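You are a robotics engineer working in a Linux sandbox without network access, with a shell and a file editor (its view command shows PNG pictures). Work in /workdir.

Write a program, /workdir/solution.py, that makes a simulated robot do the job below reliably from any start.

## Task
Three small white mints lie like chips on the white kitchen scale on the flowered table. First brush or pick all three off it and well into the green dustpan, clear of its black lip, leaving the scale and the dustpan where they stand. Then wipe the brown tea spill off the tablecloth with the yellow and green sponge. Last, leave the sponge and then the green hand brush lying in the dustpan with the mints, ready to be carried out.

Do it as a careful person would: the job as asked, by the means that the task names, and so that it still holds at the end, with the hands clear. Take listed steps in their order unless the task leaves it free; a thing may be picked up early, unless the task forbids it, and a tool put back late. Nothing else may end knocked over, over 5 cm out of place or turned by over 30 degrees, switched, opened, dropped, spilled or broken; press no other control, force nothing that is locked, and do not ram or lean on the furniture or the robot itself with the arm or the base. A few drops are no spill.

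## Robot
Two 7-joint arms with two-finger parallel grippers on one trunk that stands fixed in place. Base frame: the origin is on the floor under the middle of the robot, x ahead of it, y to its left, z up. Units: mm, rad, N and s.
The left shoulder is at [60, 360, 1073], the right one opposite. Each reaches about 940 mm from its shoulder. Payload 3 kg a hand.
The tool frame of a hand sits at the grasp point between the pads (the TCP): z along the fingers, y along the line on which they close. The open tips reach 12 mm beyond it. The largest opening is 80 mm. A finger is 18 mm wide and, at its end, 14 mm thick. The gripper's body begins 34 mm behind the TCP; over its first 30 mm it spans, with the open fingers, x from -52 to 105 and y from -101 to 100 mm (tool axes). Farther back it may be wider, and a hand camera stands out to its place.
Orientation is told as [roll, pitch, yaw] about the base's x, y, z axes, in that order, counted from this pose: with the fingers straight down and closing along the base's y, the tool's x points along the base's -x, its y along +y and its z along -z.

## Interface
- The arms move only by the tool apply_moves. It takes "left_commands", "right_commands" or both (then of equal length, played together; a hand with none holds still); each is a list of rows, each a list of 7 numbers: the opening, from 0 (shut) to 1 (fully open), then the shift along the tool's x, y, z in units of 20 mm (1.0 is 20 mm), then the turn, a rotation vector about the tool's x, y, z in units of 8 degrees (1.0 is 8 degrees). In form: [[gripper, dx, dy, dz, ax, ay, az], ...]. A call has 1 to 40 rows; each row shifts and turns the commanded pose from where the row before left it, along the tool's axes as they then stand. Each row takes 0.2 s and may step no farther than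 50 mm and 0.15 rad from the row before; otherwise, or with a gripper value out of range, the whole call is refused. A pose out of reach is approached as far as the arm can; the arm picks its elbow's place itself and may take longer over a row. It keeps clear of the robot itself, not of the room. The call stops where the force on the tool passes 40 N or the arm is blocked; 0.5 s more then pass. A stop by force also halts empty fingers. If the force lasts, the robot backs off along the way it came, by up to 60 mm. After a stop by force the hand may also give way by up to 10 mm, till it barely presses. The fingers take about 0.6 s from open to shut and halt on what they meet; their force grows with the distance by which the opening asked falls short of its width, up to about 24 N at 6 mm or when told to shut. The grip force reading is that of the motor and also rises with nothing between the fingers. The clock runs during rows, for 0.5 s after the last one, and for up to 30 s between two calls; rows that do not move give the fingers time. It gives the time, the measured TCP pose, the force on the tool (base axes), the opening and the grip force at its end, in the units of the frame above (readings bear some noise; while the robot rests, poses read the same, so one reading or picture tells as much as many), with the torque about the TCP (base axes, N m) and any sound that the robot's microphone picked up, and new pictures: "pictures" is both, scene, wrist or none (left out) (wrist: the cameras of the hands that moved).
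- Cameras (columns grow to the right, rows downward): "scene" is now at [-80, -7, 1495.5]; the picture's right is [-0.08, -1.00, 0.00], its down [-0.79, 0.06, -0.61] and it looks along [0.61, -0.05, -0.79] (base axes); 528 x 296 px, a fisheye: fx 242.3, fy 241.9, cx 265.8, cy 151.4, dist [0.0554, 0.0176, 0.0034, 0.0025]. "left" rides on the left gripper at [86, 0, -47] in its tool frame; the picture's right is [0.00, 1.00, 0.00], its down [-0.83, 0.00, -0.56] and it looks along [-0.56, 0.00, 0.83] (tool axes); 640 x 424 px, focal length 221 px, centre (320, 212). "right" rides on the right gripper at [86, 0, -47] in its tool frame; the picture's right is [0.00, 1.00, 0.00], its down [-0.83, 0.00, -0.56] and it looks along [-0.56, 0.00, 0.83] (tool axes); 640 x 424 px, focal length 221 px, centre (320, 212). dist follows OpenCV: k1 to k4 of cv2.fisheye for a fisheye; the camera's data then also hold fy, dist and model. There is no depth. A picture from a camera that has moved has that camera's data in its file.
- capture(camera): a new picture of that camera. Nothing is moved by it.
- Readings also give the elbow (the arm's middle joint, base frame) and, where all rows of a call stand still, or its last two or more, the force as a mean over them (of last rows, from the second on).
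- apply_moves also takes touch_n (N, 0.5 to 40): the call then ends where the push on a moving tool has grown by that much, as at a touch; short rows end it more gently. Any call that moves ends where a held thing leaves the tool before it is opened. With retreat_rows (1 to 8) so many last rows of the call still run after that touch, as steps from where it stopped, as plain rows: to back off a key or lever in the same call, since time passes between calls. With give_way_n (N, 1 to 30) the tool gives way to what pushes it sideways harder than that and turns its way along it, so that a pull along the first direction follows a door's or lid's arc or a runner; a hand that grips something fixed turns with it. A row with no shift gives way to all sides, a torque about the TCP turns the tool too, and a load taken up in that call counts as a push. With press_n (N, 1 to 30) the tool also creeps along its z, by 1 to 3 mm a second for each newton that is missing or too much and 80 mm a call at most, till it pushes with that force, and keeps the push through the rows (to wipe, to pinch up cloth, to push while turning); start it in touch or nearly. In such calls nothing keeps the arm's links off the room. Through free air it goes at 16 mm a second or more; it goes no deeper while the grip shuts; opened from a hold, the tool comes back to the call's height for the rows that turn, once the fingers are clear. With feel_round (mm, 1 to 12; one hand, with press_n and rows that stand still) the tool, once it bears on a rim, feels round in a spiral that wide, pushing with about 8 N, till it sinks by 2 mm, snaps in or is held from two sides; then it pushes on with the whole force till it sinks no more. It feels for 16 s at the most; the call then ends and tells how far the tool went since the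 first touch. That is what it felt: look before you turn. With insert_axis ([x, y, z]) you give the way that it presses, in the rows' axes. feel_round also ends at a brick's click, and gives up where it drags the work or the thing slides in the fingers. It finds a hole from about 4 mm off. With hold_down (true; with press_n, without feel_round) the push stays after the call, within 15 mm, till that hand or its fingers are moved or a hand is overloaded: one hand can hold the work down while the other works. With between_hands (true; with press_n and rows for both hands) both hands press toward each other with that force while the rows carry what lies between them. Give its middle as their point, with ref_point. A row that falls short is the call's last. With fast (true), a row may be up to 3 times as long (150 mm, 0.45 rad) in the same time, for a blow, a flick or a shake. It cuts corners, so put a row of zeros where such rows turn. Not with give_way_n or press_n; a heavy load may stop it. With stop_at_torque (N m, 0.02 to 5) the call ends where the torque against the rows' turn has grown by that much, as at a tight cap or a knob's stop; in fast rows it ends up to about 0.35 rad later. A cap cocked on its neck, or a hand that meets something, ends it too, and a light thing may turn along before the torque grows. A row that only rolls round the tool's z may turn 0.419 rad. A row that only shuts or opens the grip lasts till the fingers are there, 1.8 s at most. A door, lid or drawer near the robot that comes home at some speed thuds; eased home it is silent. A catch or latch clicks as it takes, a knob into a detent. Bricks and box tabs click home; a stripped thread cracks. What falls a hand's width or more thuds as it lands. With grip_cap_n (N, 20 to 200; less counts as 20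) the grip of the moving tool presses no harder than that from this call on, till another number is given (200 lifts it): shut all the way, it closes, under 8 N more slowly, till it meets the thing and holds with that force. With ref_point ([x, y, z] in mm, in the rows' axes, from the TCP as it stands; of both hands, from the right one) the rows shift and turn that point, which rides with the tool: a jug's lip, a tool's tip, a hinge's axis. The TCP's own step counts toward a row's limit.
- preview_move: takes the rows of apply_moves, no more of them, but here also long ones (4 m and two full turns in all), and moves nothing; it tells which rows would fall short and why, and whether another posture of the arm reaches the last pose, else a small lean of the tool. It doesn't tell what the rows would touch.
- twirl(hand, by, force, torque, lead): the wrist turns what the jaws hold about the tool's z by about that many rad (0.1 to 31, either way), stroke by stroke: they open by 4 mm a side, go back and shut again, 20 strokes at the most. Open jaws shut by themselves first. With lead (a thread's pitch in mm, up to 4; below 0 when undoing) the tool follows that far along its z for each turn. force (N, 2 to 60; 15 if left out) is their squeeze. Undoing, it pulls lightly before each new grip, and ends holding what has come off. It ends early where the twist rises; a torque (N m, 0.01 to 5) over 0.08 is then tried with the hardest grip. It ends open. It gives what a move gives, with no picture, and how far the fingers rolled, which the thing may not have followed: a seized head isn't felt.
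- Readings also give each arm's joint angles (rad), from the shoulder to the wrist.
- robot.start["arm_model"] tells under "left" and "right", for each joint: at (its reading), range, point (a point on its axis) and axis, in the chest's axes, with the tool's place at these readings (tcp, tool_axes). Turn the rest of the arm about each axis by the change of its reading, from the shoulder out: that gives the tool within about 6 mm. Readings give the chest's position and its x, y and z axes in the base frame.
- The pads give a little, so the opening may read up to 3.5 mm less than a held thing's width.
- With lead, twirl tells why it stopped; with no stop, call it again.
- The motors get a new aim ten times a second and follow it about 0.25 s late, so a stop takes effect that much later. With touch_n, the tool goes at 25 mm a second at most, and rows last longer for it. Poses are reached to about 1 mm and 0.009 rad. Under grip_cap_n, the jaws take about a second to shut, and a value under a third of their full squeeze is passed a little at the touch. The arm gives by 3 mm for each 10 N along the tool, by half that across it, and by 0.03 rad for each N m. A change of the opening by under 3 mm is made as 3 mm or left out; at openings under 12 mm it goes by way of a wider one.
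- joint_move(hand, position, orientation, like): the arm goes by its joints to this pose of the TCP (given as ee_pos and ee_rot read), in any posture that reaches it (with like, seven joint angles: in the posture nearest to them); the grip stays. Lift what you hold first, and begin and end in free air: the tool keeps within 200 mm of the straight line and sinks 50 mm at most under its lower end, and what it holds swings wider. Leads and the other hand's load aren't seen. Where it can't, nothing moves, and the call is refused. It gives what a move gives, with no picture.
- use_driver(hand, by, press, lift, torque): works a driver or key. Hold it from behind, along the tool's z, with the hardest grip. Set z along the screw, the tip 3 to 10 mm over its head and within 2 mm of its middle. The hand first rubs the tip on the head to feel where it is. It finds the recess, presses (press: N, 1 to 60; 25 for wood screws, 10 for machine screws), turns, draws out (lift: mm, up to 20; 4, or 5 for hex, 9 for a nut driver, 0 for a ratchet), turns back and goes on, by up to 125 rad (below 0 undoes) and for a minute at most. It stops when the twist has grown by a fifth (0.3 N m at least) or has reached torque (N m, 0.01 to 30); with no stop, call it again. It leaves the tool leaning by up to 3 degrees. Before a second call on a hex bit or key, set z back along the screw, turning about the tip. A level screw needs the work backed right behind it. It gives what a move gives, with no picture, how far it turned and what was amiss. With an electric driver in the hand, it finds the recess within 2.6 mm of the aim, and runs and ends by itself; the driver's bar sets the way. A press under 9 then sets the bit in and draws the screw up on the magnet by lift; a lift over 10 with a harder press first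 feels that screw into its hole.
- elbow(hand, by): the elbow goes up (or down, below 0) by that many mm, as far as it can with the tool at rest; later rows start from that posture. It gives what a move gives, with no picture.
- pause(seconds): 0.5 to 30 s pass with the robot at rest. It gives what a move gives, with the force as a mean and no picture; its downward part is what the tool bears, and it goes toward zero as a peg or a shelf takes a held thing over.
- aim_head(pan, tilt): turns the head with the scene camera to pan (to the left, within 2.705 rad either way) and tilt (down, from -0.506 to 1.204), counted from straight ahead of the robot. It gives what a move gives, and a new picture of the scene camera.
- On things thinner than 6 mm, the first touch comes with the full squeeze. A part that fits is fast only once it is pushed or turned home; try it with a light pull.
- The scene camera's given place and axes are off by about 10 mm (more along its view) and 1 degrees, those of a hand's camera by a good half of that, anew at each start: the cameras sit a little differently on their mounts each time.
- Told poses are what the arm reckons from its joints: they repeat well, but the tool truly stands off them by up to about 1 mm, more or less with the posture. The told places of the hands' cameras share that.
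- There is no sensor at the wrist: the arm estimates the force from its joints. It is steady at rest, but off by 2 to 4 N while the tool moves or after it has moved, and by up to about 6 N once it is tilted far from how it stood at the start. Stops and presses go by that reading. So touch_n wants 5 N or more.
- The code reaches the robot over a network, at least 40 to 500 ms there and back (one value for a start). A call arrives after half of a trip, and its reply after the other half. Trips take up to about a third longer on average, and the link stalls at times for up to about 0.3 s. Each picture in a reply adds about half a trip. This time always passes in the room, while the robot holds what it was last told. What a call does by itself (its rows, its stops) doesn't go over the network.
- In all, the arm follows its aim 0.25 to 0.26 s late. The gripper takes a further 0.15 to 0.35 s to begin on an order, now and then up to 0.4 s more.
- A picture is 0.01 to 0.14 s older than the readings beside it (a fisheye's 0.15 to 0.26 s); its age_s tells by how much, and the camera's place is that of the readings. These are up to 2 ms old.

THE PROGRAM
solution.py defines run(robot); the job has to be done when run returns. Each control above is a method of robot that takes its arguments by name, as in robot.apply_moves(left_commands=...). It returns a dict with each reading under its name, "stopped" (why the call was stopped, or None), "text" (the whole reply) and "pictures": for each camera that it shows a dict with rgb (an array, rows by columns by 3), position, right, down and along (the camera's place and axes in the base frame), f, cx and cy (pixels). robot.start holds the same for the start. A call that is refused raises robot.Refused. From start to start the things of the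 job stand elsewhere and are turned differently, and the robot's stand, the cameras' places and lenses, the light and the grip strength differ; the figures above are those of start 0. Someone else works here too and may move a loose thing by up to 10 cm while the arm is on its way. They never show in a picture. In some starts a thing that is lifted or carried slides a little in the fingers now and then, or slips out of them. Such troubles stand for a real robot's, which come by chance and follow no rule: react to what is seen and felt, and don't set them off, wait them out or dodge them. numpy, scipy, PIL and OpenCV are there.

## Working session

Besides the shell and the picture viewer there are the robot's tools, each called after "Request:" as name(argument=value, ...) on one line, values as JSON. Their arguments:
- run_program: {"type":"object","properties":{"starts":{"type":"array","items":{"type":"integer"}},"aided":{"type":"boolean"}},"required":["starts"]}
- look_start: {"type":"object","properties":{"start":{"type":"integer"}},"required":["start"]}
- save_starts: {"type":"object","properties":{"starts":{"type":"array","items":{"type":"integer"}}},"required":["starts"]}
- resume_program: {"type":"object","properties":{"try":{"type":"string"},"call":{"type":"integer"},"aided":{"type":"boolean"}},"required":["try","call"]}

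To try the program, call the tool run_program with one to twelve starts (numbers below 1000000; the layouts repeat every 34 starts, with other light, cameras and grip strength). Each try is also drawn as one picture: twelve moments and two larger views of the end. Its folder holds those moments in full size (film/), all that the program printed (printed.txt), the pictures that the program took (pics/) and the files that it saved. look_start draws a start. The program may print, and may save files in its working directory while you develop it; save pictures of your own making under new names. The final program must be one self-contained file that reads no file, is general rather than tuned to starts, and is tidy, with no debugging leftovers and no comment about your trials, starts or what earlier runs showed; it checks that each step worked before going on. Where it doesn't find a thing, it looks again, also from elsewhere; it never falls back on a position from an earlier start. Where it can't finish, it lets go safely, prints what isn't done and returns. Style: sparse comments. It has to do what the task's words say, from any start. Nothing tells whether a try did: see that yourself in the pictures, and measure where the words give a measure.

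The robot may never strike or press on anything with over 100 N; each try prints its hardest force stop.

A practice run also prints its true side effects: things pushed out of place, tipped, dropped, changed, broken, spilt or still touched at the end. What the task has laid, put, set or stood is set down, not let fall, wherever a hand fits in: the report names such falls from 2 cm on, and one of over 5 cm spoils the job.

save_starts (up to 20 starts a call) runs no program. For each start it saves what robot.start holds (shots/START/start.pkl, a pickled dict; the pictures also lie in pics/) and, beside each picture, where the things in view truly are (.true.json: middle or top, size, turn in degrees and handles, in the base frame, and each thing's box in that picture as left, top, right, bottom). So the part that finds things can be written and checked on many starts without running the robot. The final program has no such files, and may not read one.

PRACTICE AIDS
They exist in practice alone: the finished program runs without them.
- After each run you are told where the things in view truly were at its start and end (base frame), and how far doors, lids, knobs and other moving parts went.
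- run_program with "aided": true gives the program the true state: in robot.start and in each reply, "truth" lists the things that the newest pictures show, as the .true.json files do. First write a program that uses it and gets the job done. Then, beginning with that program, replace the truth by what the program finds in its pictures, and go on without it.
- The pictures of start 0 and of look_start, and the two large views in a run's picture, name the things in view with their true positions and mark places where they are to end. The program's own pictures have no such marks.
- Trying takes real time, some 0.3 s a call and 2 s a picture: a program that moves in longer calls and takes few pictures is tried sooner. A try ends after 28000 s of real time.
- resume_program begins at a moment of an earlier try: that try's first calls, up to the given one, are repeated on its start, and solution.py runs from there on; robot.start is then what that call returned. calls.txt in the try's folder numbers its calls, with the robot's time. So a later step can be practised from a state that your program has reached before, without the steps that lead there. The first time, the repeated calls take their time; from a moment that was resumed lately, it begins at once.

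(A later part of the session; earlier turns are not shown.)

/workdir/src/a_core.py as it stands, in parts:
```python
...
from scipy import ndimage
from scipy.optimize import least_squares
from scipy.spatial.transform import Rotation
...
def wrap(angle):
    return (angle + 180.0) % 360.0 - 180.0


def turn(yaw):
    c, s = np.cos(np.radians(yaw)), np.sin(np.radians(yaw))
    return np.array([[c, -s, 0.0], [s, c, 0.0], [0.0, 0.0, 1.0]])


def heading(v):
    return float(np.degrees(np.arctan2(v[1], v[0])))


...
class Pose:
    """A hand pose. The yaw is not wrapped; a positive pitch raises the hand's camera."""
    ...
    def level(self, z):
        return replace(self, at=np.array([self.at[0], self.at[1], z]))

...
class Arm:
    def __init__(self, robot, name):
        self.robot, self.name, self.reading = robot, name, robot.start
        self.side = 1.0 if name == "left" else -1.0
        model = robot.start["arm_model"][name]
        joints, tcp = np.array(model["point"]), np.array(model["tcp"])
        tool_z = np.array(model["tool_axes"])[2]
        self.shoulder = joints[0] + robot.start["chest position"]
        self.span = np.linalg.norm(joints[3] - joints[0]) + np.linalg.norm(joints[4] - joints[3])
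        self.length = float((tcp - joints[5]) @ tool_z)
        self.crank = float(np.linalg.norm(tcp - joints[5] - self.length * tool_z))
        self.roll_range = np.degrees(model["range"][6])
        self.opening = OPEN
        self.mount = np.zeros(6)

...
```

View /workdir/dev/m.png

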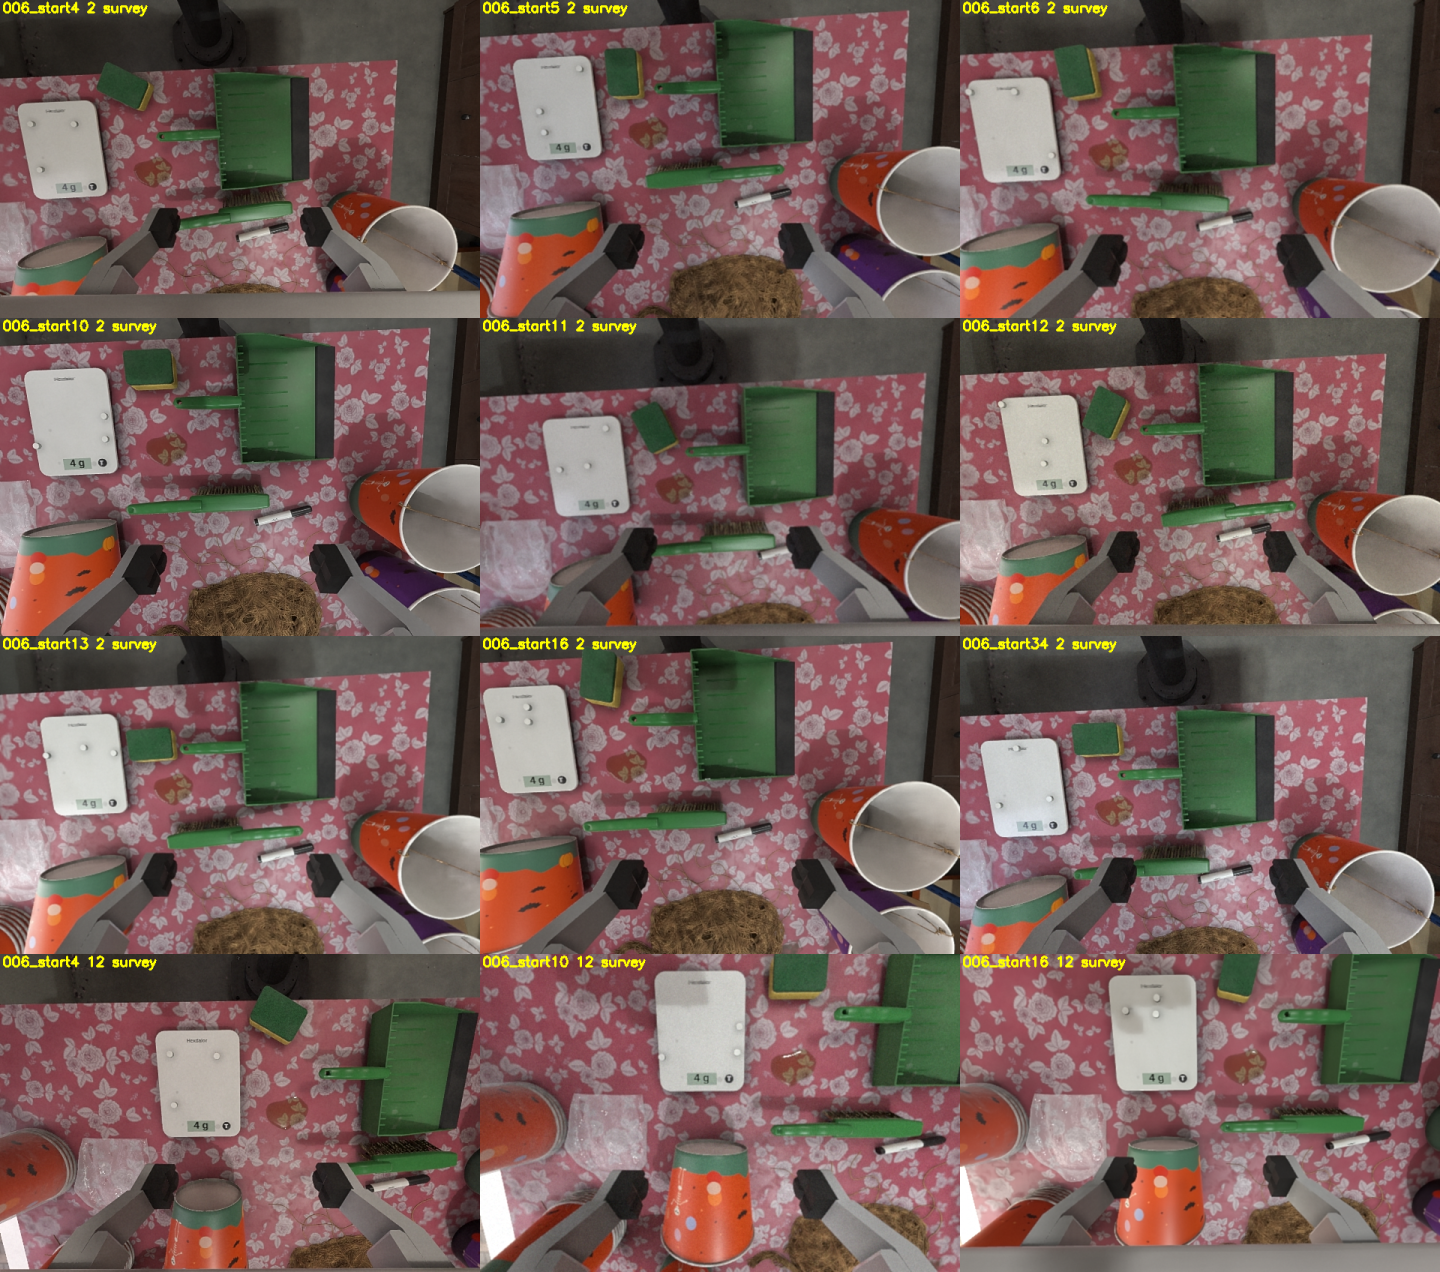

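```bash
cd /workdir; cat > src/b_see.py <<'E'

def ramp(value, low, high):
    return np.clip((value - low) / (high - low), 0.0, 1.0)


def grid(centre, half, step, z):
    """Points of a level plane; rows run along x and columns along y."""
    hx, hy = np.broadcast_to(half, 2)
    xs = centre[0] + step * np.arange(-int(hx / step), int(hx / step) + 1)
    ys = centre[1] + step * np.arange(-int(hy / step), int(hy / step) + 1)
    return np.stack(np.broadcast_arrays(xs[:, None], ys[None, :], float(z)), -1)


class View:
    """A hand camera's picture as colour maps that can be read at points in space."""

    def __init__(self, arm, picture):
        self.arm, self.hand = arm, arm.pose
        self.focal, self.centre = picture["f"], np.array([picture["cx"], picture["cy"]])
        self.told_at = np.array(picture["position"])
        self.told_axes = np.stack([picture["right"], picture["down"], picture["along"]], 1)
        r, g, b = np.log(cv2.GaussianBlur(picture["rgb"].astype(np.float32), (0, 0), 0.7) + 4.0).transpose(2, 0, 1)
        self.maps = {"light": g, "red": r - g, "blue": b - g}
        self.open = np.zeros(g.shape, np.float32)
        self.open[2:int(self.centre[1] + 0.27 * self.focal), 2:-2] = 1.0

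    def frame(self, mount=None):
        mount = self.arm.mount if mount is None else mount
        axes = self.told_axes @ Rotation.from_rotvec(mount[3:] / 300.0).as_matrix()
        return self.told_at + self.told_axes @ mount[:3], axes

    def pixels(self, points):
        at, axes = self.frame()
        local = (points - at) @ axes
        return self.centre + self.focal * local[..., :2] / np.maximum(local[..., 2:], 1e-3)

    def ground(self, pixels, z, mount=None):
        at, axes = self.frame(mount)
        rays = np.c_[(pixels - self.centre) / self.focal, np.ones(len(pixels))] @ axes.T
        return at + rays * (z - at[2]) / rays[:, 2:]

    def read(self, name, points):
        """The map at a 2-D array of points, NaN where they are out of sight."""
        pixels = np.clip(self.pixels(points), -9.0, 9999.0).astype(np.float32)
        seen = cv2.remap(self.open, pixels, None, cv2.INTER_NEAREST) > 0.5
        return np.where(seen, cv2.remap(self.maps[name], pixels, None, cv2.INTER_LINEAR), np.nan)


def match_cloth(views, z, search):
    """Pixel pairs at which two views show the same patch of the cloth's pattern."""
    plane, half = grid((650.0, 0.0), (330.0, 600.0), 1.5, z), 12
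    window, margin = (2 * half + 1,) * 2, half + search
    images, usable = [], []
    for view in views:
        light = view.read("light", plane)
        images.append(np.exp(np.nan_to_num(light)))
        pink = cv2.blur(np.nan_to_num(view.read("pink", plane)), window)
        usable.append((cv2.blur(np.float32(np.isnan(light)), window) < 1e-3) & (pink > 0.25) & (pink < 0.85))
    pairs = []
    for a, b in itertools.combinations(range(len(views)), 2):
        both = (usable[a] & usable[b])[margin:-margin:16, margin:-margin:16]
        found = []
        for i, j in np.argwhere(both) * 16 + margin:
            fit = cv2.matchTemplate(images[b][i - margin:i + margin + 1, j - margin:j + margin + 1],
                                    images[a][i - half:i + half + 1, j - half:j + half + 1], cv2.TM_CCOEFF_NORMED)
            u, v = np.unravel_index(fit.argmax(), fit.shape)
            if fit[u, v] > 0.88 and 0 < min(u, v) and max(u, v) < 2 * search:
                shift = np.r_[summit(fit, u, v) - search, 0.0]
                found.append((plane[i, j], plane[i, j] + 1.5 * shift))
        if found:
            first, second = np.swapaxes(found, 0, 1)
            pairs.append((views[a], views[a].pixels(first), views[b], views[b].pixels(second)))
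    return pairs


def summit(image, i, j):
    """The place of a peak between the pixels."""
    lines = image[i - 1:i + 2, j], image[i, j - 1:j + 2]
    return np.array([i, j]) + [(a - c) / min(2.0 * (a - 2.0 * b + c), -1e-9) for a, b, c in lines]


def calibrate(arms, views, z):
    """Correct the cameras' mounts so that all views agree on the cloth; returns the table's height."""
    def misfit(x, pairs):
        mounts = dict(zip(arms, x[1:].reshape(-1, 6)))
        gaps = [(a.ground(p, x[0], mounts[a.arm]) - b.ground(q, x[0], mounts[b.arm]))[:, :2].ravel()
                for a, p, b, q in pairs]
        return np.concatenate(gaps + [0.02 * x[1:]])

    for search in (14, 4):
        pairs = match_cloth(views, z, search)
        if sum(len(pair[1]) for pair in pairs) < 60:
            return None
        guess = np.concatenate([[z]] + [arm.mount for arm in arms])
        x = least_squares(misfit, guess, args=(pairs,), loss="cauchy", diff_step=None).x
        z = float(x[0])
        for arm, mount in zip(arms, x[1:].reshape(-1, 6)):
            arm.mount = mount
    return z
E
python - <<'E'
import re
s=open('/workdir/src/b_see.py').read()
s=s.replace('''        self.maps = {"light": g, "red": r - g, "blue": b - g}
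''','''        self.maps = {"light": g, "red": r - g, "blue": b - g}
        self.maps["pink"] = ramp(r - g, 0.22, 0.32) * ramp(b - g, -0.08, 0.02)
''').replace(', diff_step=None','')
open('/workdir/src/b_see.py','w').write(s)
E
cat > dev/h.py <<'E'
import pickle,sys,time,os,numpy as np,cv2
src=open('/workdir/src/a_core.py').read()+open('/workdir/src/b_see.py').read()
exec(compile(src,'src','exec'))
RUNS=['006_start%d'%s for s in (1,4,5,6,10,11,12,13,16,34)]
class FA:
    def __init__(s,n): s.name=n; s.mount=np.zeros(6); s.load=None
def load(run,cal=True):
    S=pickle.load(open(f'/workdir/runs/{run}/views.pkl','rb'))
    A={n:FA(n) for n in ('left','right')}
    V=[]
    for d in S:
        a=A[d['arm']]; ax=d['axes']
        a.pose=Pose(np.array(d['at']),heading(ax[:,1])-90,float(np.degrees(np.arcsin(ax[2,0])))); a.gap=d['gap']; a.load=d.get('load')
        v=View(a,d['pic']); v.rgb=d['pic']['rgb']; v.truth=d.get('truth'); v.tag=d.get('tag'); V.append(v)
    z=750
    if cal:
        f=f'/workdir/runs/{run}/cal.pkl'
        if cal!='new' and os.path.exists(f): z,A['left'].mount,A['right'].mount=pickle.load(open(f,'rb'))
        else:
            z=calibrate(list(A.values()),[V[i] for i in (2,3,4,5,12,13,14,15)],750.)
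            pickle.dump((z,A['left'].mount,A['right'].mount),open(f,'wb'))
    return V,z
def truth(V,name,upto=None):
    out=None
    for v in V[:upto]:
        t=[t for t in v.truth if t['name']==name]
        if t and (name!='mint' or len(t)==3): out=t
    return out
def rgb_at(v,P):
    return cv2.remap(v.rgb,np.clip(v.pixels(P),-9,9999).astype(np.float32),None,cv2.INTER_LINEAR)[...,::-1]
def tile(rows,f='/workdir/dev/m.png',s=1):
    def c(a):
        a=np.nan_to_num(np.asarray(a))
        if a.dtype!=np.uint8: a=(np.clip(a,0,1)*255).astype(np.uint8)
        if a.ndim==2: a=np.dstack([a]*3)
        return np.pad(a,((1,1),(1,1),(0,0)),constant_values=128)
    R=[np.hstack([c(a) for a in r]) for r in rows]
    w=max(r.shape[1] for r in R)
    M=np.vstack([np.pad(r,((0,0),(0,w-r.shape[1]),(0,0))) for r in R])
    cv2.imwrite(f,cv2.resize(M,None,fx=s,fy=s,interpolation=cv2.INTER_AREA if s<1 else cv2.INTER_NEAREST))
E
cat > dev/t1.py <<'E'
exec(open('/workdir/dev/h.py').read())
for run in RUNS:
    t=time.time(); V,z=load(run,'new')
    print(run,round(z,2),V[0].arm.mount.round(1),V[1].arm.mount.round(1),'f',V[0].focal,V[1].focal,round(time.time()-t,1))
E
python dev/t1.py
```

```text
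006_start1 750.41 [ 1.5  0.8  2.5  0.8  1.  -1.2] [-2.6 -0.4 -8.3 -0.6  2.6 -3.1] f 221.2 221.2 1.2
006_start4 749.97 [ -0.9   2.3 -11.5  -1.4   3.5   0.8] [-1.7  5.9 -0.5  2.5 -1.8  2.8] f 221.2 221.2 1.2
006_start5 750.48 [ 7.3 -2.  -0.1  2.5 -2.2  1.5] [-2.  -5.8 -0.3 -5.3 -1.  -0.1] f 221.2 221.2 1.1
006_start6 749.76 [-0.4 -3.7 10.9  1.3 -0.5  0.6] [-0.5 -0.   2.2 -4.1 -2.  -1.7] f 221.2 221.2 1.0
006_start10 750.18 [ 1.  -2.5  6.4 -0.3  2.5  0.5] [-0.1  3.   9.2 -0.2  0.2  1.3] f 221.2 221.2 1.1
006_start11 749.98 [-0.5  4.  -3.   1.2  1.7  2.3] [-7.5  0.9  8.5 -1.6 -3.7  1.1] f 221.2 221.2 1.1
006_start12 749.42 [-0.6 -0.1 -8.6 -0.2  0.8  0.4] [ 1.9 -4.5 -5.4 -4.  -1.1 -4.2] f 221.2 221.2 1.1
006_start13 750.39 [ 0.  -1.9 -2.8 -0.2 -1.8  1.7] [-3.8 -1.3  0.4  5.1 -2.6  3.8] f 221.2 221.2 1.3
006_start16 749.48 [ 0.4 -0.2  6.3 -0.3  0.7  1. ] [ 0.5  8.9 -6.   0.5  0.7  2.8] f 221.2 221.2 1.1
006_start34 750.31 [-0.9 -2.  -0.9  0.8 -0.8 -2.4] [ 2.8 -3.1 -7.2 -2.4 -0.8 -3.4] f 221.2 221.2 1.0
```

```bash
cd /workdir; cat > dev/t2.py <<'E'
exec(open('/workdir/dev/h.py').read())
def st(V,P):
    out=[]
    for v in V:
        a=np.stack([v.read(k,P).ravel() for k in ('light','red','blue')],1); a=a[~np.isnan(a[:,0])]
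        if len(a): out.append(np.median(a,0))
    return np.median(out,0)
for run in RUNS:
    V,z=load(run); sc=np.array(truth(V,'kitchen scale')[0]['centre']); o=np.r_[sc[:2]-(620,-260),0]
    sp=truth(V,'sponge')[0]['centre']; br=truth(V,'hand brush')[0]; bh=br['centre']+turn(br['yaw'])@(50,0,0)
    for cam,idx in (('L',(2,3,4,5)),('R',(12,13,14,15))):
        W=[V[i] for i in idx]
        f=lambda c,h,zz: ' '.join('%5.2f'%x for x in st(W,grid(np.array(c)[:2],h,2,zz)))
        # cloth
        P=grid(o+(700,-100,0),(60,60),2,750)
        P=grid(o+(600,400,0),(90,60),2,750) if cam=='L' else grid(o+(600,-430,0),(90,60),2,750)
        a=np.concatenate([np.stack([v.read(k,P).ravel() for k in ('light','red','blue')],1) for v in W]); a=a[~np.isnan(a[:,0])]
        lo,hi=np.percentile(a[:,1],[8,70])
        print(run[9:].rjust(2),cam,'scale',f(sc,50,768),'|pan',f(o+(600,200,0),50,753),'|lip',f(o+(600,292,0),(80,10),752),'|sp',f(sp,20,782),'|br',f(bh,8,811),'|flower',np.median(a[a[:,1]<lo],0).round(2),'|pink',np.median(a[a[:,1]>hi],0).round(2))
E
python dev/t2.py 2>&1 | cut -c1-220
```

```text
numpy/_core/fromnumeric.py:3860: RuntimeWarning: Mean of empty slice.
  return _methods._mean(a, axis=axis, dtype=dtype,
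numpy/_core/_methods.py:144: RuntimeWarning: invalid value encountered in scalar divide
  ret = ret.dtype.type(ret / rcount)
 1 L scale  5.34  0.07 -0.05 |pan  4.61 -0.29 -0.46 |lip  3.99  0.09 -0.08 |sp  4.44 -0.38 -0.42 |br  4.76 -0.43 -0.54 |flower [ 5.    0.19 -0.04] |pink [4.22 0.72 0.05]
 1 R scale  5.10  0.04 -0.06 |pan  4.36 -0.36 -0.49 |lip  3.63  0.06 -0.06 |sp  4.27 -0.43 -0.42 |br  4.62 -0.62 -0.67 |flower [ 4.71  0.16 -0.01] |pink [4.1  0.68 0.1 ]
 4 L scale  5.26  0.02 -0.03 |pan  4.62 -0.36 -0.43 |lip  3.92  0.03 -0.04 |sp  4.35 -0.41 -0.38 |br  4.95 -0.28 -0.29 |flower [ 4.95  0.13 -0.01] |pink [4.13 0.67 0.08]
Traceback (most recent call last):
  File "/workdir/dev/t2.py", line 19, in <module>
    print(run[9:].rjust(2),cam,'scale',f(sc,50,768),'|pan',f(o+(600,200,0),50,753),'|lip',f(o+(600,292,0),(80,10),752),'|sp',f(sp,20,782),'|br',f(bh,8,811),'|flower',np.median(a[a[:,1]<lo],0).round(2),'|pink',np.median(a
                                                                                                                                                ~^^^^^^^^^^
  File "/workdir/dev/t2.py", line 13, in <lambda>
    f=lambda c,h,zz: ' '.join('%5.2f'%x for x in st(W,grid(np.array(c)[:2],h,2,zz)))
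                                                 ~~^^^^^^^^^^^^^^^^^^^^^^^^^^^^^^^^
TypeError: 'numpy.float64' object is not iterable
```

```bash
cd /workdir; sed -i 's/    return np.median(out,0)/    return np.median(out,0) if out else [np.nan]*3/' dev/t2.py; python -W ignore dev/t2.py 2>&1 | cut -c1-220
```

```text
 1 L scale  5.34  0.07 -0.05 |pan  4.61 -0.29 -0.46 |lip  3.99  0.09 -0.08 |sp  4.44 -0.38 -0.42 |br  4.76 -0.43 -0.54 |flower [ 5.    0.19 -0.04] |pink [4.22 0.72 0.05]
 1 R scale  5.10  0.04 -0.06 |pan  4.36 -0.36 -0.49 |lip  3.63  0.06 -0.06 |sp  4.27 -0.43 -0.42 |br  4.62 -0.62 -0.67 |flower [ 4.71  0.16 -0.01] |pink [4.1  0.68 0.1 ]
 4 L scale  5.26  0.02 -0.03 |pan  4.62 -0.36 -0.43 |lip  3.92  0.03 -0.04 |sp  4.35 -0.41 -0.38 |br  4.95 -0.28 -0.29 |flower [ 4.95  0.13 -0.01] |pink [4.13 0.67 0.08]
 4 R scale  5.16  0.04 -0.05 |pan  4.60 -0.36 -0.47 |lip  3.77  0.06 -0.04 |sp  4.35 -0.40 -0.38 |br   nan   nan   nan |flower [4.74 0.16 0.01] |pink [4.14 0.68 0.11]
 5 L scale  5.22  0.00 -0.01 |pan  4.63 -0.35 -0.37 |lip  3.98  0.01 -0.02 |sp  4.39 -0.45 -0.34 |br  4.64 -0.59 -0.52 |flower [4.95 0.12 0.01] |pink [4.22 0.64 0.11]
 5 R scale  5.29 -0.01 -0.01 |pan  4.57 -0.40 -0.42 |lip   nan   nan   nan |sp  4.48 -0.46 -0.34 |br  4.83 -0.64 -0.58 |flower [4.86 0.11 0.05] |pink [4.28 0.63 0.15]
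 6 L scale  5.32  0.02 -0.03 |pan  4.58 -0.38 -0.42 |lip  3.97  0.02 -0.03 |sp  4.49 -0.40 -0.34 |br  4.78 -0.44 -0.42 |flower [ 5.01  0.13 -0.  ] |pink [4.18 0.65 0.09]
 6 R scale  5.14  0.04 -0.07 |pan  4.54 -0.36 -0.48 |lip  3.72  0.05 -0.07 |sp  4.34 -0.41 -0.41 |br  4.69 -0.62 -0.66 |flower [ 4.66  0.16 -0.02] |pink [4.13 0.68 0.09]
10 L scale  5.29  0.01 -0.02 |pan  4.69 -0.36 -0.36 |lip  4.01  0.01 -0.01 |sp  4.35 -0.44 -0.36 |br  4.82 -0.50 -0.44 |flower [4.97 0.12 0.02] |pink [4.19 0.64 0.12]
10 R scale  5.28  0.00 -0.02 |pan  4.69 -0.40 -0.42 |lip   nan   nan   nan |sp  4.51 -0.41 -0.32 |br  4.87 -0.66 -0.60 |flower [4.83 0.12 0.03] |pink [4.21 0.64 0.13]
11 L scale  5.25  0.01  0.01 |pan  4.71 -0.35 -0.39 |lip  3.94  0.02 -0.01 |sp  4.24 -0.51 -0.38 |br  4.98 -0.33 -0.29 |flower [4.93 0.13 0.02] |pink [4.13 0.67 0.12]
11 R scale  5.19  0.03 -0.03 |pan  4.54 -0.37 -0.44 |lip   nan   nan   nan |sp  4.37 -0.42 -0.37 |br   nan   nan   nan |flower [4.79 0.15 0.03] |pink [4.2  0.66 0.13]
12 L scale  5.37  0.02 -0.05 |pan  4.71 -0.36 -0.43 |lip  4.04  0.02 -0.06 |sp  4.47 -0.45 -0.40 |br  4.84 -0.45 -0.45 |flower [ 5.02  0.12 -0.03] |pink [4.2  0.65 0.06]
12 R scale  5.20  0.02 -0.05 |pan  4.58 -0.38 -0.45 |lip  3.83  0.03 -0.03 |sp  4.39 -0.45 -0.39 |br  4.83 -0.62 -0.61 |flower [4.83 0.14 0.  ] |pink [4.22 0.66 0.11]
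13 L scale  5.42 -0.01 -0.01 |pan  4.73 -0.39 -0.39 |lip  4.06 -0.01 -0.01 |sp  4.49 -0.51 -0.38 |br  4.82 -0.60 -0.53 |flower [5.07 0.1  0.02] |pink [4.28 0.63 0.1 ]
13 R scale  5.41 -0.01 -0.04 |pan  4.65 -0.42 -0.44 |lip  3.83 -0.01 -0.04 |sp  4.59 -0.49 -0.38 |br  4.92 -0.62 -0.55 |flower [5.06 0.09 0.  ] |pink [4.43 0.62 0.11]
16 L scale  5.26  0.01 -0.03 |pan  4.55 -0.42 -0.43 |lip  3.94  0.01 -0.01 |sp  4.43 -0.40 -0.33 |br  4.75 -0.58 -0.53 |flower [5.04 0.11 0.02] |pink [4.22 0.64 0.1 ]
16 R scale  5.30 -0.00 -0.03 |pan  4.62 -0.41 -0.43 |lip  3.88  0.00 -0.02 |sp  4.46 -0.43 -0.34 |br  4.82 -0.65 -0.59 |flower [4.91 0.12 0.01] |pink [4.29 0.63 0.11]
34 L scale  5.43 -0.02  0.02 |pan  4.79 -0.39 -0.37 |lip  4.13 -0.01  0.01 |sp  4.57 -0.46 -0.32 |br  4.89 -0.54 -0.44 |flower [5.19 0.09 0.03] |pink [4.39 0.62 0.13]
34 R scale  5.29  0.02 -0.03 |pan  4.77 -0.38 -0.44 |lip  3.96  0.03 -0.02 |sp  4.52 -0.42 -0.36 |br   nan   nan   nan |flower [4.83 0.13 0.03] |pink [4.22 0.65 0.13]
```

```bash
cd /workdir; python - <<'E'
s=open('/workdir/src/b_see.py').read()
s=s.replace('''        self.maps = {"light": g, "red": r - g, "blue": b - g}
        self.maps["pink"] = ramp(r - g, 0.22, 0.32) * ramp(b - g, -0.08, 0.02)
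        self.open = np.zeros(g.shape, np.float32)
        self.open[2:int(self.centre[1] + 0.27 * self.focal), 2:-2] = 1.0
''','''        self.open = np.zeros(g.shape, np.float32)
        self.open[2:int(self.centre[1] + 0.27 * self.focal), 2:-2] = 1.0
        red, blue = r - g, b - g
        pink = ramp(red, 0.22, 0.32) * ramp(blue, -0.08, 0.02)
        cloth = (pink * self.open > 0.5) & (red > 0.5)
        light = g - np.median(g[cloth] if cloth.sum() > 500 else g)
        grey = ramp(np.abs(red), 0.22, 0.1) * ramp(np.abs(blue), 0.25, 0.15)
        self.maps = {
            "light": light, "red": red, "blue": blue, "pink": pink,
            "green": ramp(red, 0.0, -0.2) * ramp(blue, -0.08, -0.18),
            "yellow": ramp(red, 0.0, 0.1) * ramp(red, 0.55, 0.45) * ramp(blue, -0.5, -0.7),
            "white": grey * ramp(light, 0.35, 0.7),
            "black": grey * ramp(light, 0.5, 0.2),
            "solid": 1.0 - ramp(red, 0.0, 0.08) * ramp(blue, -0.16, -0.08) * ramp(light, -0.9, -0.6),
        }
''')
s+='''

def hull(views, name, plane, pick=np.fmin):
    """A colour map on a plane as all views show it (or, with np.fmax, as any does)."""
    return pick.reduce([view.read(name, plane) for view in views])
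'''
open('/workdir/src/b_see.py','w').write(s)
E
cat > dev/t3.py <<'E'
exec(open('/workdir/dev/h.py').read())
rows=[]
for run in ('006_start4','006_start13'):
    V,z=load(run); W=[V[i] for i in (2,3,4,5,12,13,14,15)]
    g=lambda h: grid((640,20),(230,430),2,z+h)
    rows.append([hull(W,'green',g(3))*.6+hull(W,'black',g(2))*.3,hull(W,'green',g(32)),hull(W,'green',g(58))])
    rows.append([hull(W,'white',g(18)),hull(W,'solid',g(20)),hull(W,'yellow',g(12),np.fmax)])
tile(rows)
E
python dev/t3.py
```

```text
(no output)
```

View /workdir/dev/m.png

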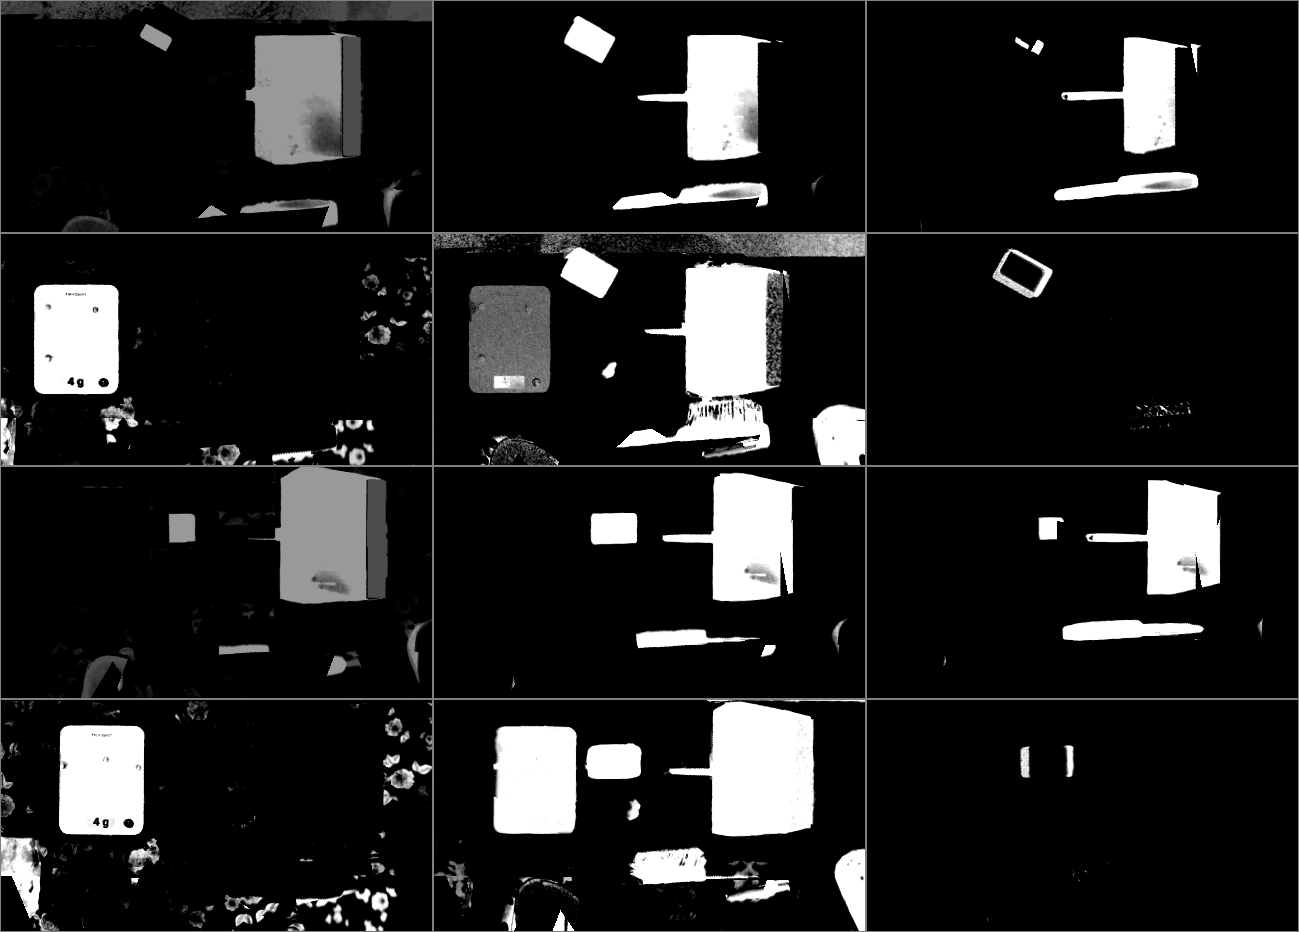

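```bash
cd /workdir; sed -i 's/"green": ramp(red, 0.0, -0.2) \* ramp(blue, -0.08, -0.18)/"green": ramp(red, 0.02, -0.14) * ramp(blue, -0.04, -0.14)/' src/b_see.py; cat > dev/t4.py <<'E'
exec(open('/workdir/dev/h.py').read())
acc={}
def add(k,a): acc.setdefault(k,[]).append(a)
for run in RUNS:
    V,z=load(run); W=[V[i] for i in (2,3,4,5,6,7,8,9,10,11,12)]
    br=truth(V,'hand brush')[0]; sc=np.array(truth(V,'kitchen scale')[0]['centre']); o=np.r_[sc[:2]-(620,-260),0]
    for h in (44,52,60,68,74):
        P=grid((0,0),(40,160),.5,750+h)@turn(br['yaw']-90).T+[*br['centre'][:2],0]
        add(('b',h),hull(W,'green',P))
    P=grid((0,0),(40,160),.5,750+20)@turn(br['yaw']-90).T+[*br['centre'][:2],0]
    add(('b',20),hull(W,'solid',P))
    add(('p',2),hull(W,'green',grid(o+(600,150,0),(140,190),1,753))*.9+hull(W,'black',grid(o+(600,150,0),(140,190),1,752))*.5)
    add(('p',47),hull(W,'green',grid(o+(600,150,0),(140,190),1,797)))
rows=[[np.nanmean(acc['b',h],0) for h in hs] for hs in ((20,44),(52,60),(68,74))]+[[np.nanmean(acc['p',h],0) for h in (2,47)]]
tile(rows)
for h in (44,52,60,68,74):
    m=np.nanmean(acc['b',h],0)>.5
    print(h,[(y,(np.where(m[:,int(2*(y+160))])[0][[0,-1]]/2-40).tolist()) for y in range(-140,141,20) if m[:,int(2*(y+160))].any()], np.where(m.any(0))[0][[0,-1]]/2-160)
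E
python -W ignore dev/t4.py
```

```text
44 [(-100, [10.0, 11.5]), (-80, [7.5, 12.0]), (-60, [6.0, 12.0]), (-40, [3.5, 12.0]), (-20, [-10.0, 16.5]), (0, [-13.5, 18.5]), (20, [-15.5, 18.5]), (40, [-15.5, 18.5]), (60, [-15.5, 18.5]), (80, [-14.5, 18.5]), (100, [-15.0, 18.5]), (120, [-13.5, 17.0]), (140, [-5.5, 18.0])] [-126.5  141.5]
52 [(-120, [-3.0, 15.0]), (-100, [-5.5, 11.0]), (-80, [-5.5, 11.5]), (-60, [-6.0, 11.5]), (-40, [-7.0, 11.5]), (-20, [-12.0, 15.0]), (0, [-17.5, 17.5]), (20, [-17.5, 17.5]), (40, [-18.0, 17.5]), (60, [-18.0, 18.0]), (80, [-18.0, 17.5]), (100, [-18.0, 17.5]), (120, [-16.0, 16.5]), (140, [-11.5, 13.5])] [-134.   141.5]
60 [(-120, [-7.5, 12.5]), (-100, [-8.5, 10.5]), (-80, [-9.5, 11.0]), (-60, [-10.0, 11.0]), (-40, [-10.5, 11.0]), (-20, [-10.5, 11.0]), (0, [-16.0, 15.0]), (20, [-15.5, 15.0]), (40, [-16.0, 15.0]), (60, [-16.5, 14.5]), (80, [-16.0, 14.0]), (100, [-16.0, 14.0]), (120, [-14.5, 12.5])] [-139.  138.]
68 [(-140, [-2.0, 3.0]), (-120, [-9.5, 10.5]), (-100, [-10.5, 10.5]), (-80, [-10.0, 10.5]), (-60, [-10.0, 10.0]), (-40, [-10.5, 9.5]), (-20, [-10.0, 8.5]), (0, [-13.0, 9.0]), (20, [-14.0, 9.5]), (40, [-14.0, 8.5]), (60, [-14.5, 7.0]), (80, [-15.0, 5.5]), (100, [-14.5, 5.0]), (120, [-13.0, 3.5])] [-140.5  130.5]
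74 [(-120, [-11.0, 8.0]), (-100, [-12.0, 8.0]), (-80, [-9.5, 7.5]), (-60, [-9.5, 7.0]), (-40, [-10.0, 6.5]), (-20, [-9.5, 5.5]), (0, [-8.5, 5.5]), (20, [-13.0, 5.5]), (40, [-13.0, 3.5]), (60, [-13.5, -3.5]), (80, [-13.5, -5.5]), (100, [-13.5, -5.5])] [-136.   119.5]
```

View /workdir/dev/m.png

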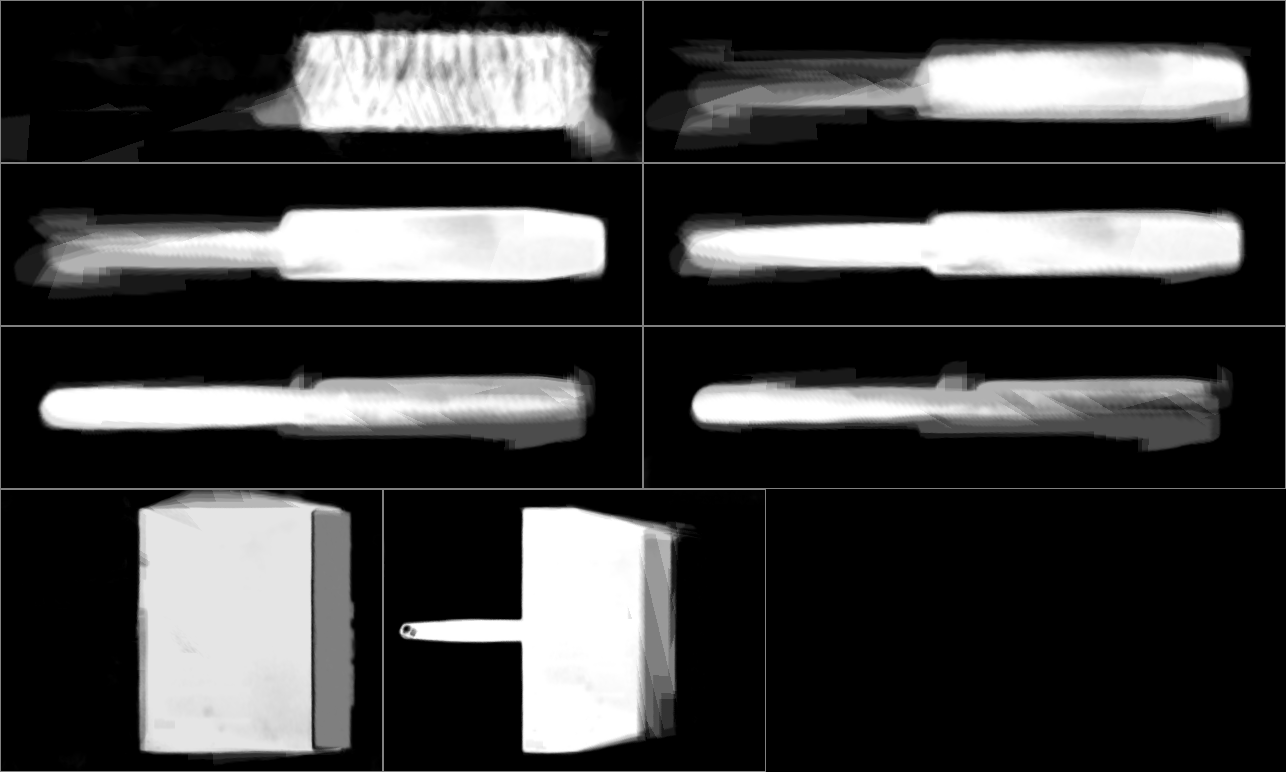

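```bash
cd /workdir; cat >> src/b_see.py <<'E'


def layer(name, z, *areas, pick=np.fmin):
    """Probes on one level. An area is (weight, x0, x1, y0, y1) and covers those before it."""
    points = grid((1.0, 1.0), 240.0, 2.0, 0.0).reshape(-1, 3)[:, :2]
    weights = np.zeros(len(points))
    for weight, x0, x1, y0, y1 in areas:
        weights[np.all((points > (x0, y0)) & (points < (x1, y1)), 1)] = weight
    return name, z, pick, points[weights != 0], weights[weights != 0]


@dataclass(frozen=True, eq=False)
class Shape:
    """What a thing looks like (layers) and the room it takes (boxes: x0, x1, y0, y1, top at x0, top at x1)."""
    name: str
    layers: tuple
    boxes: tuple
    period: int = 360


SCALE = Shape("scale", (layer("white", 18, (-2, -120, 120, -94, 94), (1, -110, 110, -84, 84)),),
              ((-110, 110, -85, 85, 18, 18),), 180)
PAN = Shape("dustpan", (
    layer("black", 2, (-1, 156, 224, -130, 130), (1, 168, 214, -120, 120)),
    layer("green", 3, (0.2, 10, 166, -114, 114), (-0.3, 170, 214, -120, 120)),
    layer("green", 47, (-1, -14, 50, -134, 134), (1, -2, 50, -122, 122), (0, -14, 0, -16, 16)),
    layer("green", 57, (-1, -136, -14, -20, 20), (1, -126, -14, -10, 10)),
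), ((0, 213, -122, 122, 3, 3), (-3, 13, -123, 123, 47, 47), (-130, 6, -12, 12, 65, 53),
    (0, 50, 119, 123, 47, 47), (50, 200, 119, 123, 47, 3), (0, 50, -123, -119, 47, 47), (50, 200, -123, -119, 47, 3)))
SPONGE = Shape("sponge", (layer("green", 31, (-1, -56, 56, -42, 42), (1, -44, 44, -30, 30)),),
               ((-45, 45, -30, 30, 32, 32),), 180)
BRUSH = Shape("brush", (
    layer("green", 54, (-1, -20, 152, -28, 28), (1, -20, 142, -18, 18)),
    layer("green", 68, (-1, -152, -24, -20, 20), (1, -140, -24, -10, 10)),
    layer("solid", 20, (0.5, -6, 130, -14, 14), (-0.5, -140, -30, -14, 14)),
), ((-20, 142, -20, 20, 63, 61), (-142, -20, -11, 11, 78, 70)))


@dataclass(frozen=True, eq=False)
class Thing:
    shape: Shape
    at: np.ndarray
    yaw: float
    score: float = 1.0

    def world(self, points):
        return np.asarray(points, float) @ turn(self.yaw).T + self.at

    def local(self, points):
        return (points - self.at) @ turn(self.yaw)

    def top(self, points, margin=0.0):
        """The thing's height at these points when it is widened by the margin."""
        x, y, _ = self.local(points).T
        top = np.full(len(points), -np.inf)
        for x0, x1, y0, y1, z0, z1 in self.shape.boxes:
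            inside = (x > x0 - margin) & (x < x1 + margin) & (y > y0 - margin) & (y < y1 + margin)
            top = np.where(inside, np.maximum(top, np.interp(x, (x0, x1), (z0, z1))), top)
        return top + self.at[2]


def fit(shape, views, centre, half):
    """The best place for the shape within `half` of the centre; its score is 1 for a perfect match."""
    def evidence(middle, reach, step):
        planes = [grid(middle, reach, step, centre[2] + z) for _, z, *_ in shape.layers]
        images = [np.nan_to_num(2.0 * hull(views, name, plane, pick) - 1.0)
                  for (name, _, pick, *_), plane in zip(shape.layers, planes)]
        return planes[0], images

    size = max(np.linalg.norm(points, axis=1).max() for *_, points, _ in shape.layers)
    rim = int(size / 4.0) + 1
    plane, images = evidence(centre, np.add(half, 4.0 * rim), 4.0)
    best = (-np.inf,)
    for yaw in range(0, shape.period, 4):
        total = 0.0
        for image, (*_, points, weights) in zip(images, shape.layers):
            kernel = np.zeros((2 * rim + 1,) * 2, np.float32)
            np.add.at(kernel, tuple(np.rint(points @ turn(yaw)[:2, :2].T / 4.0).astype(int).T + rim), weights)
            total = total + cv2.matchTemplate(image, kernel, cv2.TM_CCORR)
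        i, j = np.unravel_index(total.argmax(), total.shape)
        best = max(best, (total[i, j], *plane[i + rim, j + rim, :2], yaw))

    plane, sharp = evidence(best[1:3], size + 15.0, 1.0)
    soft = [cv2.GaussianBlur(image, (0, 0), 2.0) for image in sharp]

    def score(change, images):
        x, y, yaw = change + best[1:]
        return sum(weights @ ndimage.map_coordinates(
            image, (points @ turn(yaw)[:2, :2].T + (x, y) - plane[0, 0, :2]).T, order=1)
            for image, (*_, points, weights) in zip(images, shape.layers))

    change = minimize(lambda c: -score(c, soft), np.zeros(3), method="Nelder-Mead",
                      options={"initial_simplex": 3.0 * np.eye(4)[:, :3] - 0.75, "xatol": 0.1, "fatol": 1.0}).x
    x, y, yaw = change + best[1:]
    whole = sum(np.abs(weights).sum() for *_, weights in shape.layers)
    return Thing(shape, np.array([x, y, centre[2]]), wrap(yaw), score(change, sharp) / whole)
E
sed -i 's/^from scipy.optimize import least_squares/from scipy.optimize import least_squares, minimize/' src/a_core.py
cat > dev/t5.py <<'E'
exec(open('/workdir/dev/h.py').read())
for run in RUNS:
    V,z=load(run); W=[V[i] for i in (2,3,4,5,12,13,14,15)]
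    br=truth(V,'hand brush')[0]; sc=np.array(truth(V,'kitchen scale')[0]['centre']); o=np.r_[sc[:2]-(620,-260),0]
    sp=truth(V,'sponge')[0]; c=np.array(sp['corners']); e=max(c[1]-c[0],c[2]-c[1],key=lambda e:np.linalg.norm(e[:2]))
    s=run[9:].rjust(2); t0=time.time()
    for sh,t,yaw,WW in ((SCALE,sc,0,W),(PAN,o+(600,100,0),90,W),(SPONGE,sp['centre'],heading(e),W),(BRUSH,br['centre'],br['yaw'],W),(BRUSH,br['centre'],br['yaw'],V[6:8]),(SPONGE,sp['centre'],heading(e),V[11:12])):
        f=fit(sh,WW,np.array([650,0,z]),(300,500))
        s+=' |%s %4.1f %4.1f %4.1f %.2f'%(sh.name[:3],*(f.at-t)[:2],(f.yaw-yaw+sh.period/2)%sh.period-sh.period/2,f.score)
    print(s,round(time.time()-t0,1))
E
python -W ignore dev/t5.py
```

```text
 1 |sca  1.0  0.3  0.2 0.94 |dus -0.8  0.6  0.4 0.85 |spo  0.2 -0.2  0.1 0.93 |bru  0.0  0.1  0.0 0.90 |bru  0.0  1.0 -0.0 0.89 |spo -3.7  1.2 -0.7 0.79 1.8
 4 |sca  0.0  0.0  0.0 0.93 |dus -0.9  0.9 -0.1 0.87 |spo -1.4 -0.0 -0.4 0.88 |bru -0.5 -0.3  0.0 0.84 |bru -0.5  0.8  0.2 0.90 |spo -1.0  0.8  1.2 0.79 1.6
 5 |sca  0.3  0.0  0.0 0.94 |dus -0.5 -0.2  0.4 0.90 |spo  0.3 -0.3  0.3 0.90 |bru -1.2  0.6  0.1 0.92 |bru -0.7 -0.4  0.2 0.86 |spo -6.7  0.5  0.1 0.75 1.6
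 6 |sca -0.0  0.0  0.0 0.93 |dus -0.0  0.0 -0.0 0.88 |spo  0.1 -0.3 -1.2 0.90 |bru -1.1 -0.7  0.0 0.89 |bru -0.6  0.1  0.0 0.87 |spo -6.2  0.1  0.8 0.71 1.6
10 |sca  0.6  2.0 -0.0 0.92 |dus  0.6  0.5  0.2 0.91 |spo  1.0  1.0  0.0 0.90 |bru -0.0 -0.9 -0.0 0.92 |bru  0.7 -0.0 -0.3 0.85 |spo -4.0 -1.0  0.0 0.76 1.6
11 |sca -0.0  1.0 -0.0 0.94 |dus  0.0 -0.1 -0.1 0.87 |spo  0.3  0.8 -0.1 0.92 |bru -1.0 -0.7 -0.0 0.79 |bru  0.1 -0.0 -0.4 0.91 |spo -2.6 -0.1 -0.7 0.83 1.6
12 |sca -0.0 -0.0  0.0 0.94 |dus -1.0  1.0  0.0 0.89 |spo -0.7 -0.8 -0.2 0.90 |bru -1.1  0.9  0.1 0.91 |bru -0.9 -0.0  0.2 0.84 |spo -3.3  1.8 -0.4 0.79 1.7
13 |sca -0.9  0.4 -0.5 0.94 |dus  1.4  0.4 -0.4 0.89 |spo  0.1  0.0  0.2 0.88 |bru  1.1 -1.7 -0.6 0.90 |bru  0.9 -0.5 -0.7 0.85 |spo -3.0 -0.3  0.0 0.76 1.6
16 |sca  0.0  0.0  0.0 0.92 |dus -1.0  0.9  0.5 0.88 |spo -2.0 -0.7  0.4 0.85 |bru -0.9 -0.5  0.1 0.93 |bru -0.5  1.0 -0.2 0.86 |spo -5.3  2.0 -0.7 0.78 1.7
34 |sca  0.8  0.0  0.0 0.93 |dus -0.9  0.0  0.1 0.88 |spo -0.0  0.0  0.1 0.91 |bru -1.0 -1.0 -0.0 0.81 |bru -1.6  0.2 -1.3 0.75 |spo -3.0  1.0 -0.0 0.72 1.6
```

```bash
cd /workdir; cat > dev/t6.py <<'E'
exec(open('/workdir/dev/h.py').read())
rows=[]
for run in RUNS:
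    V,z=load(run); row=[]
    M=truth(V,'mint',16)
    for m in M:
        P=grid(m['centre'],16,.4,z+24)
        L=[v.read('light',P) for v in V[12:16]]
        L=[l-np.nanmedian(l) for l in L]
        row+=[.6+l*1.5 for l in L]+[.6+1.5*np.nanmean(L,0)]
    rows.append(row)
tile(rows,s=1.15)
E
python -W ignore dev/t6.py
```

```text
(no output)
```

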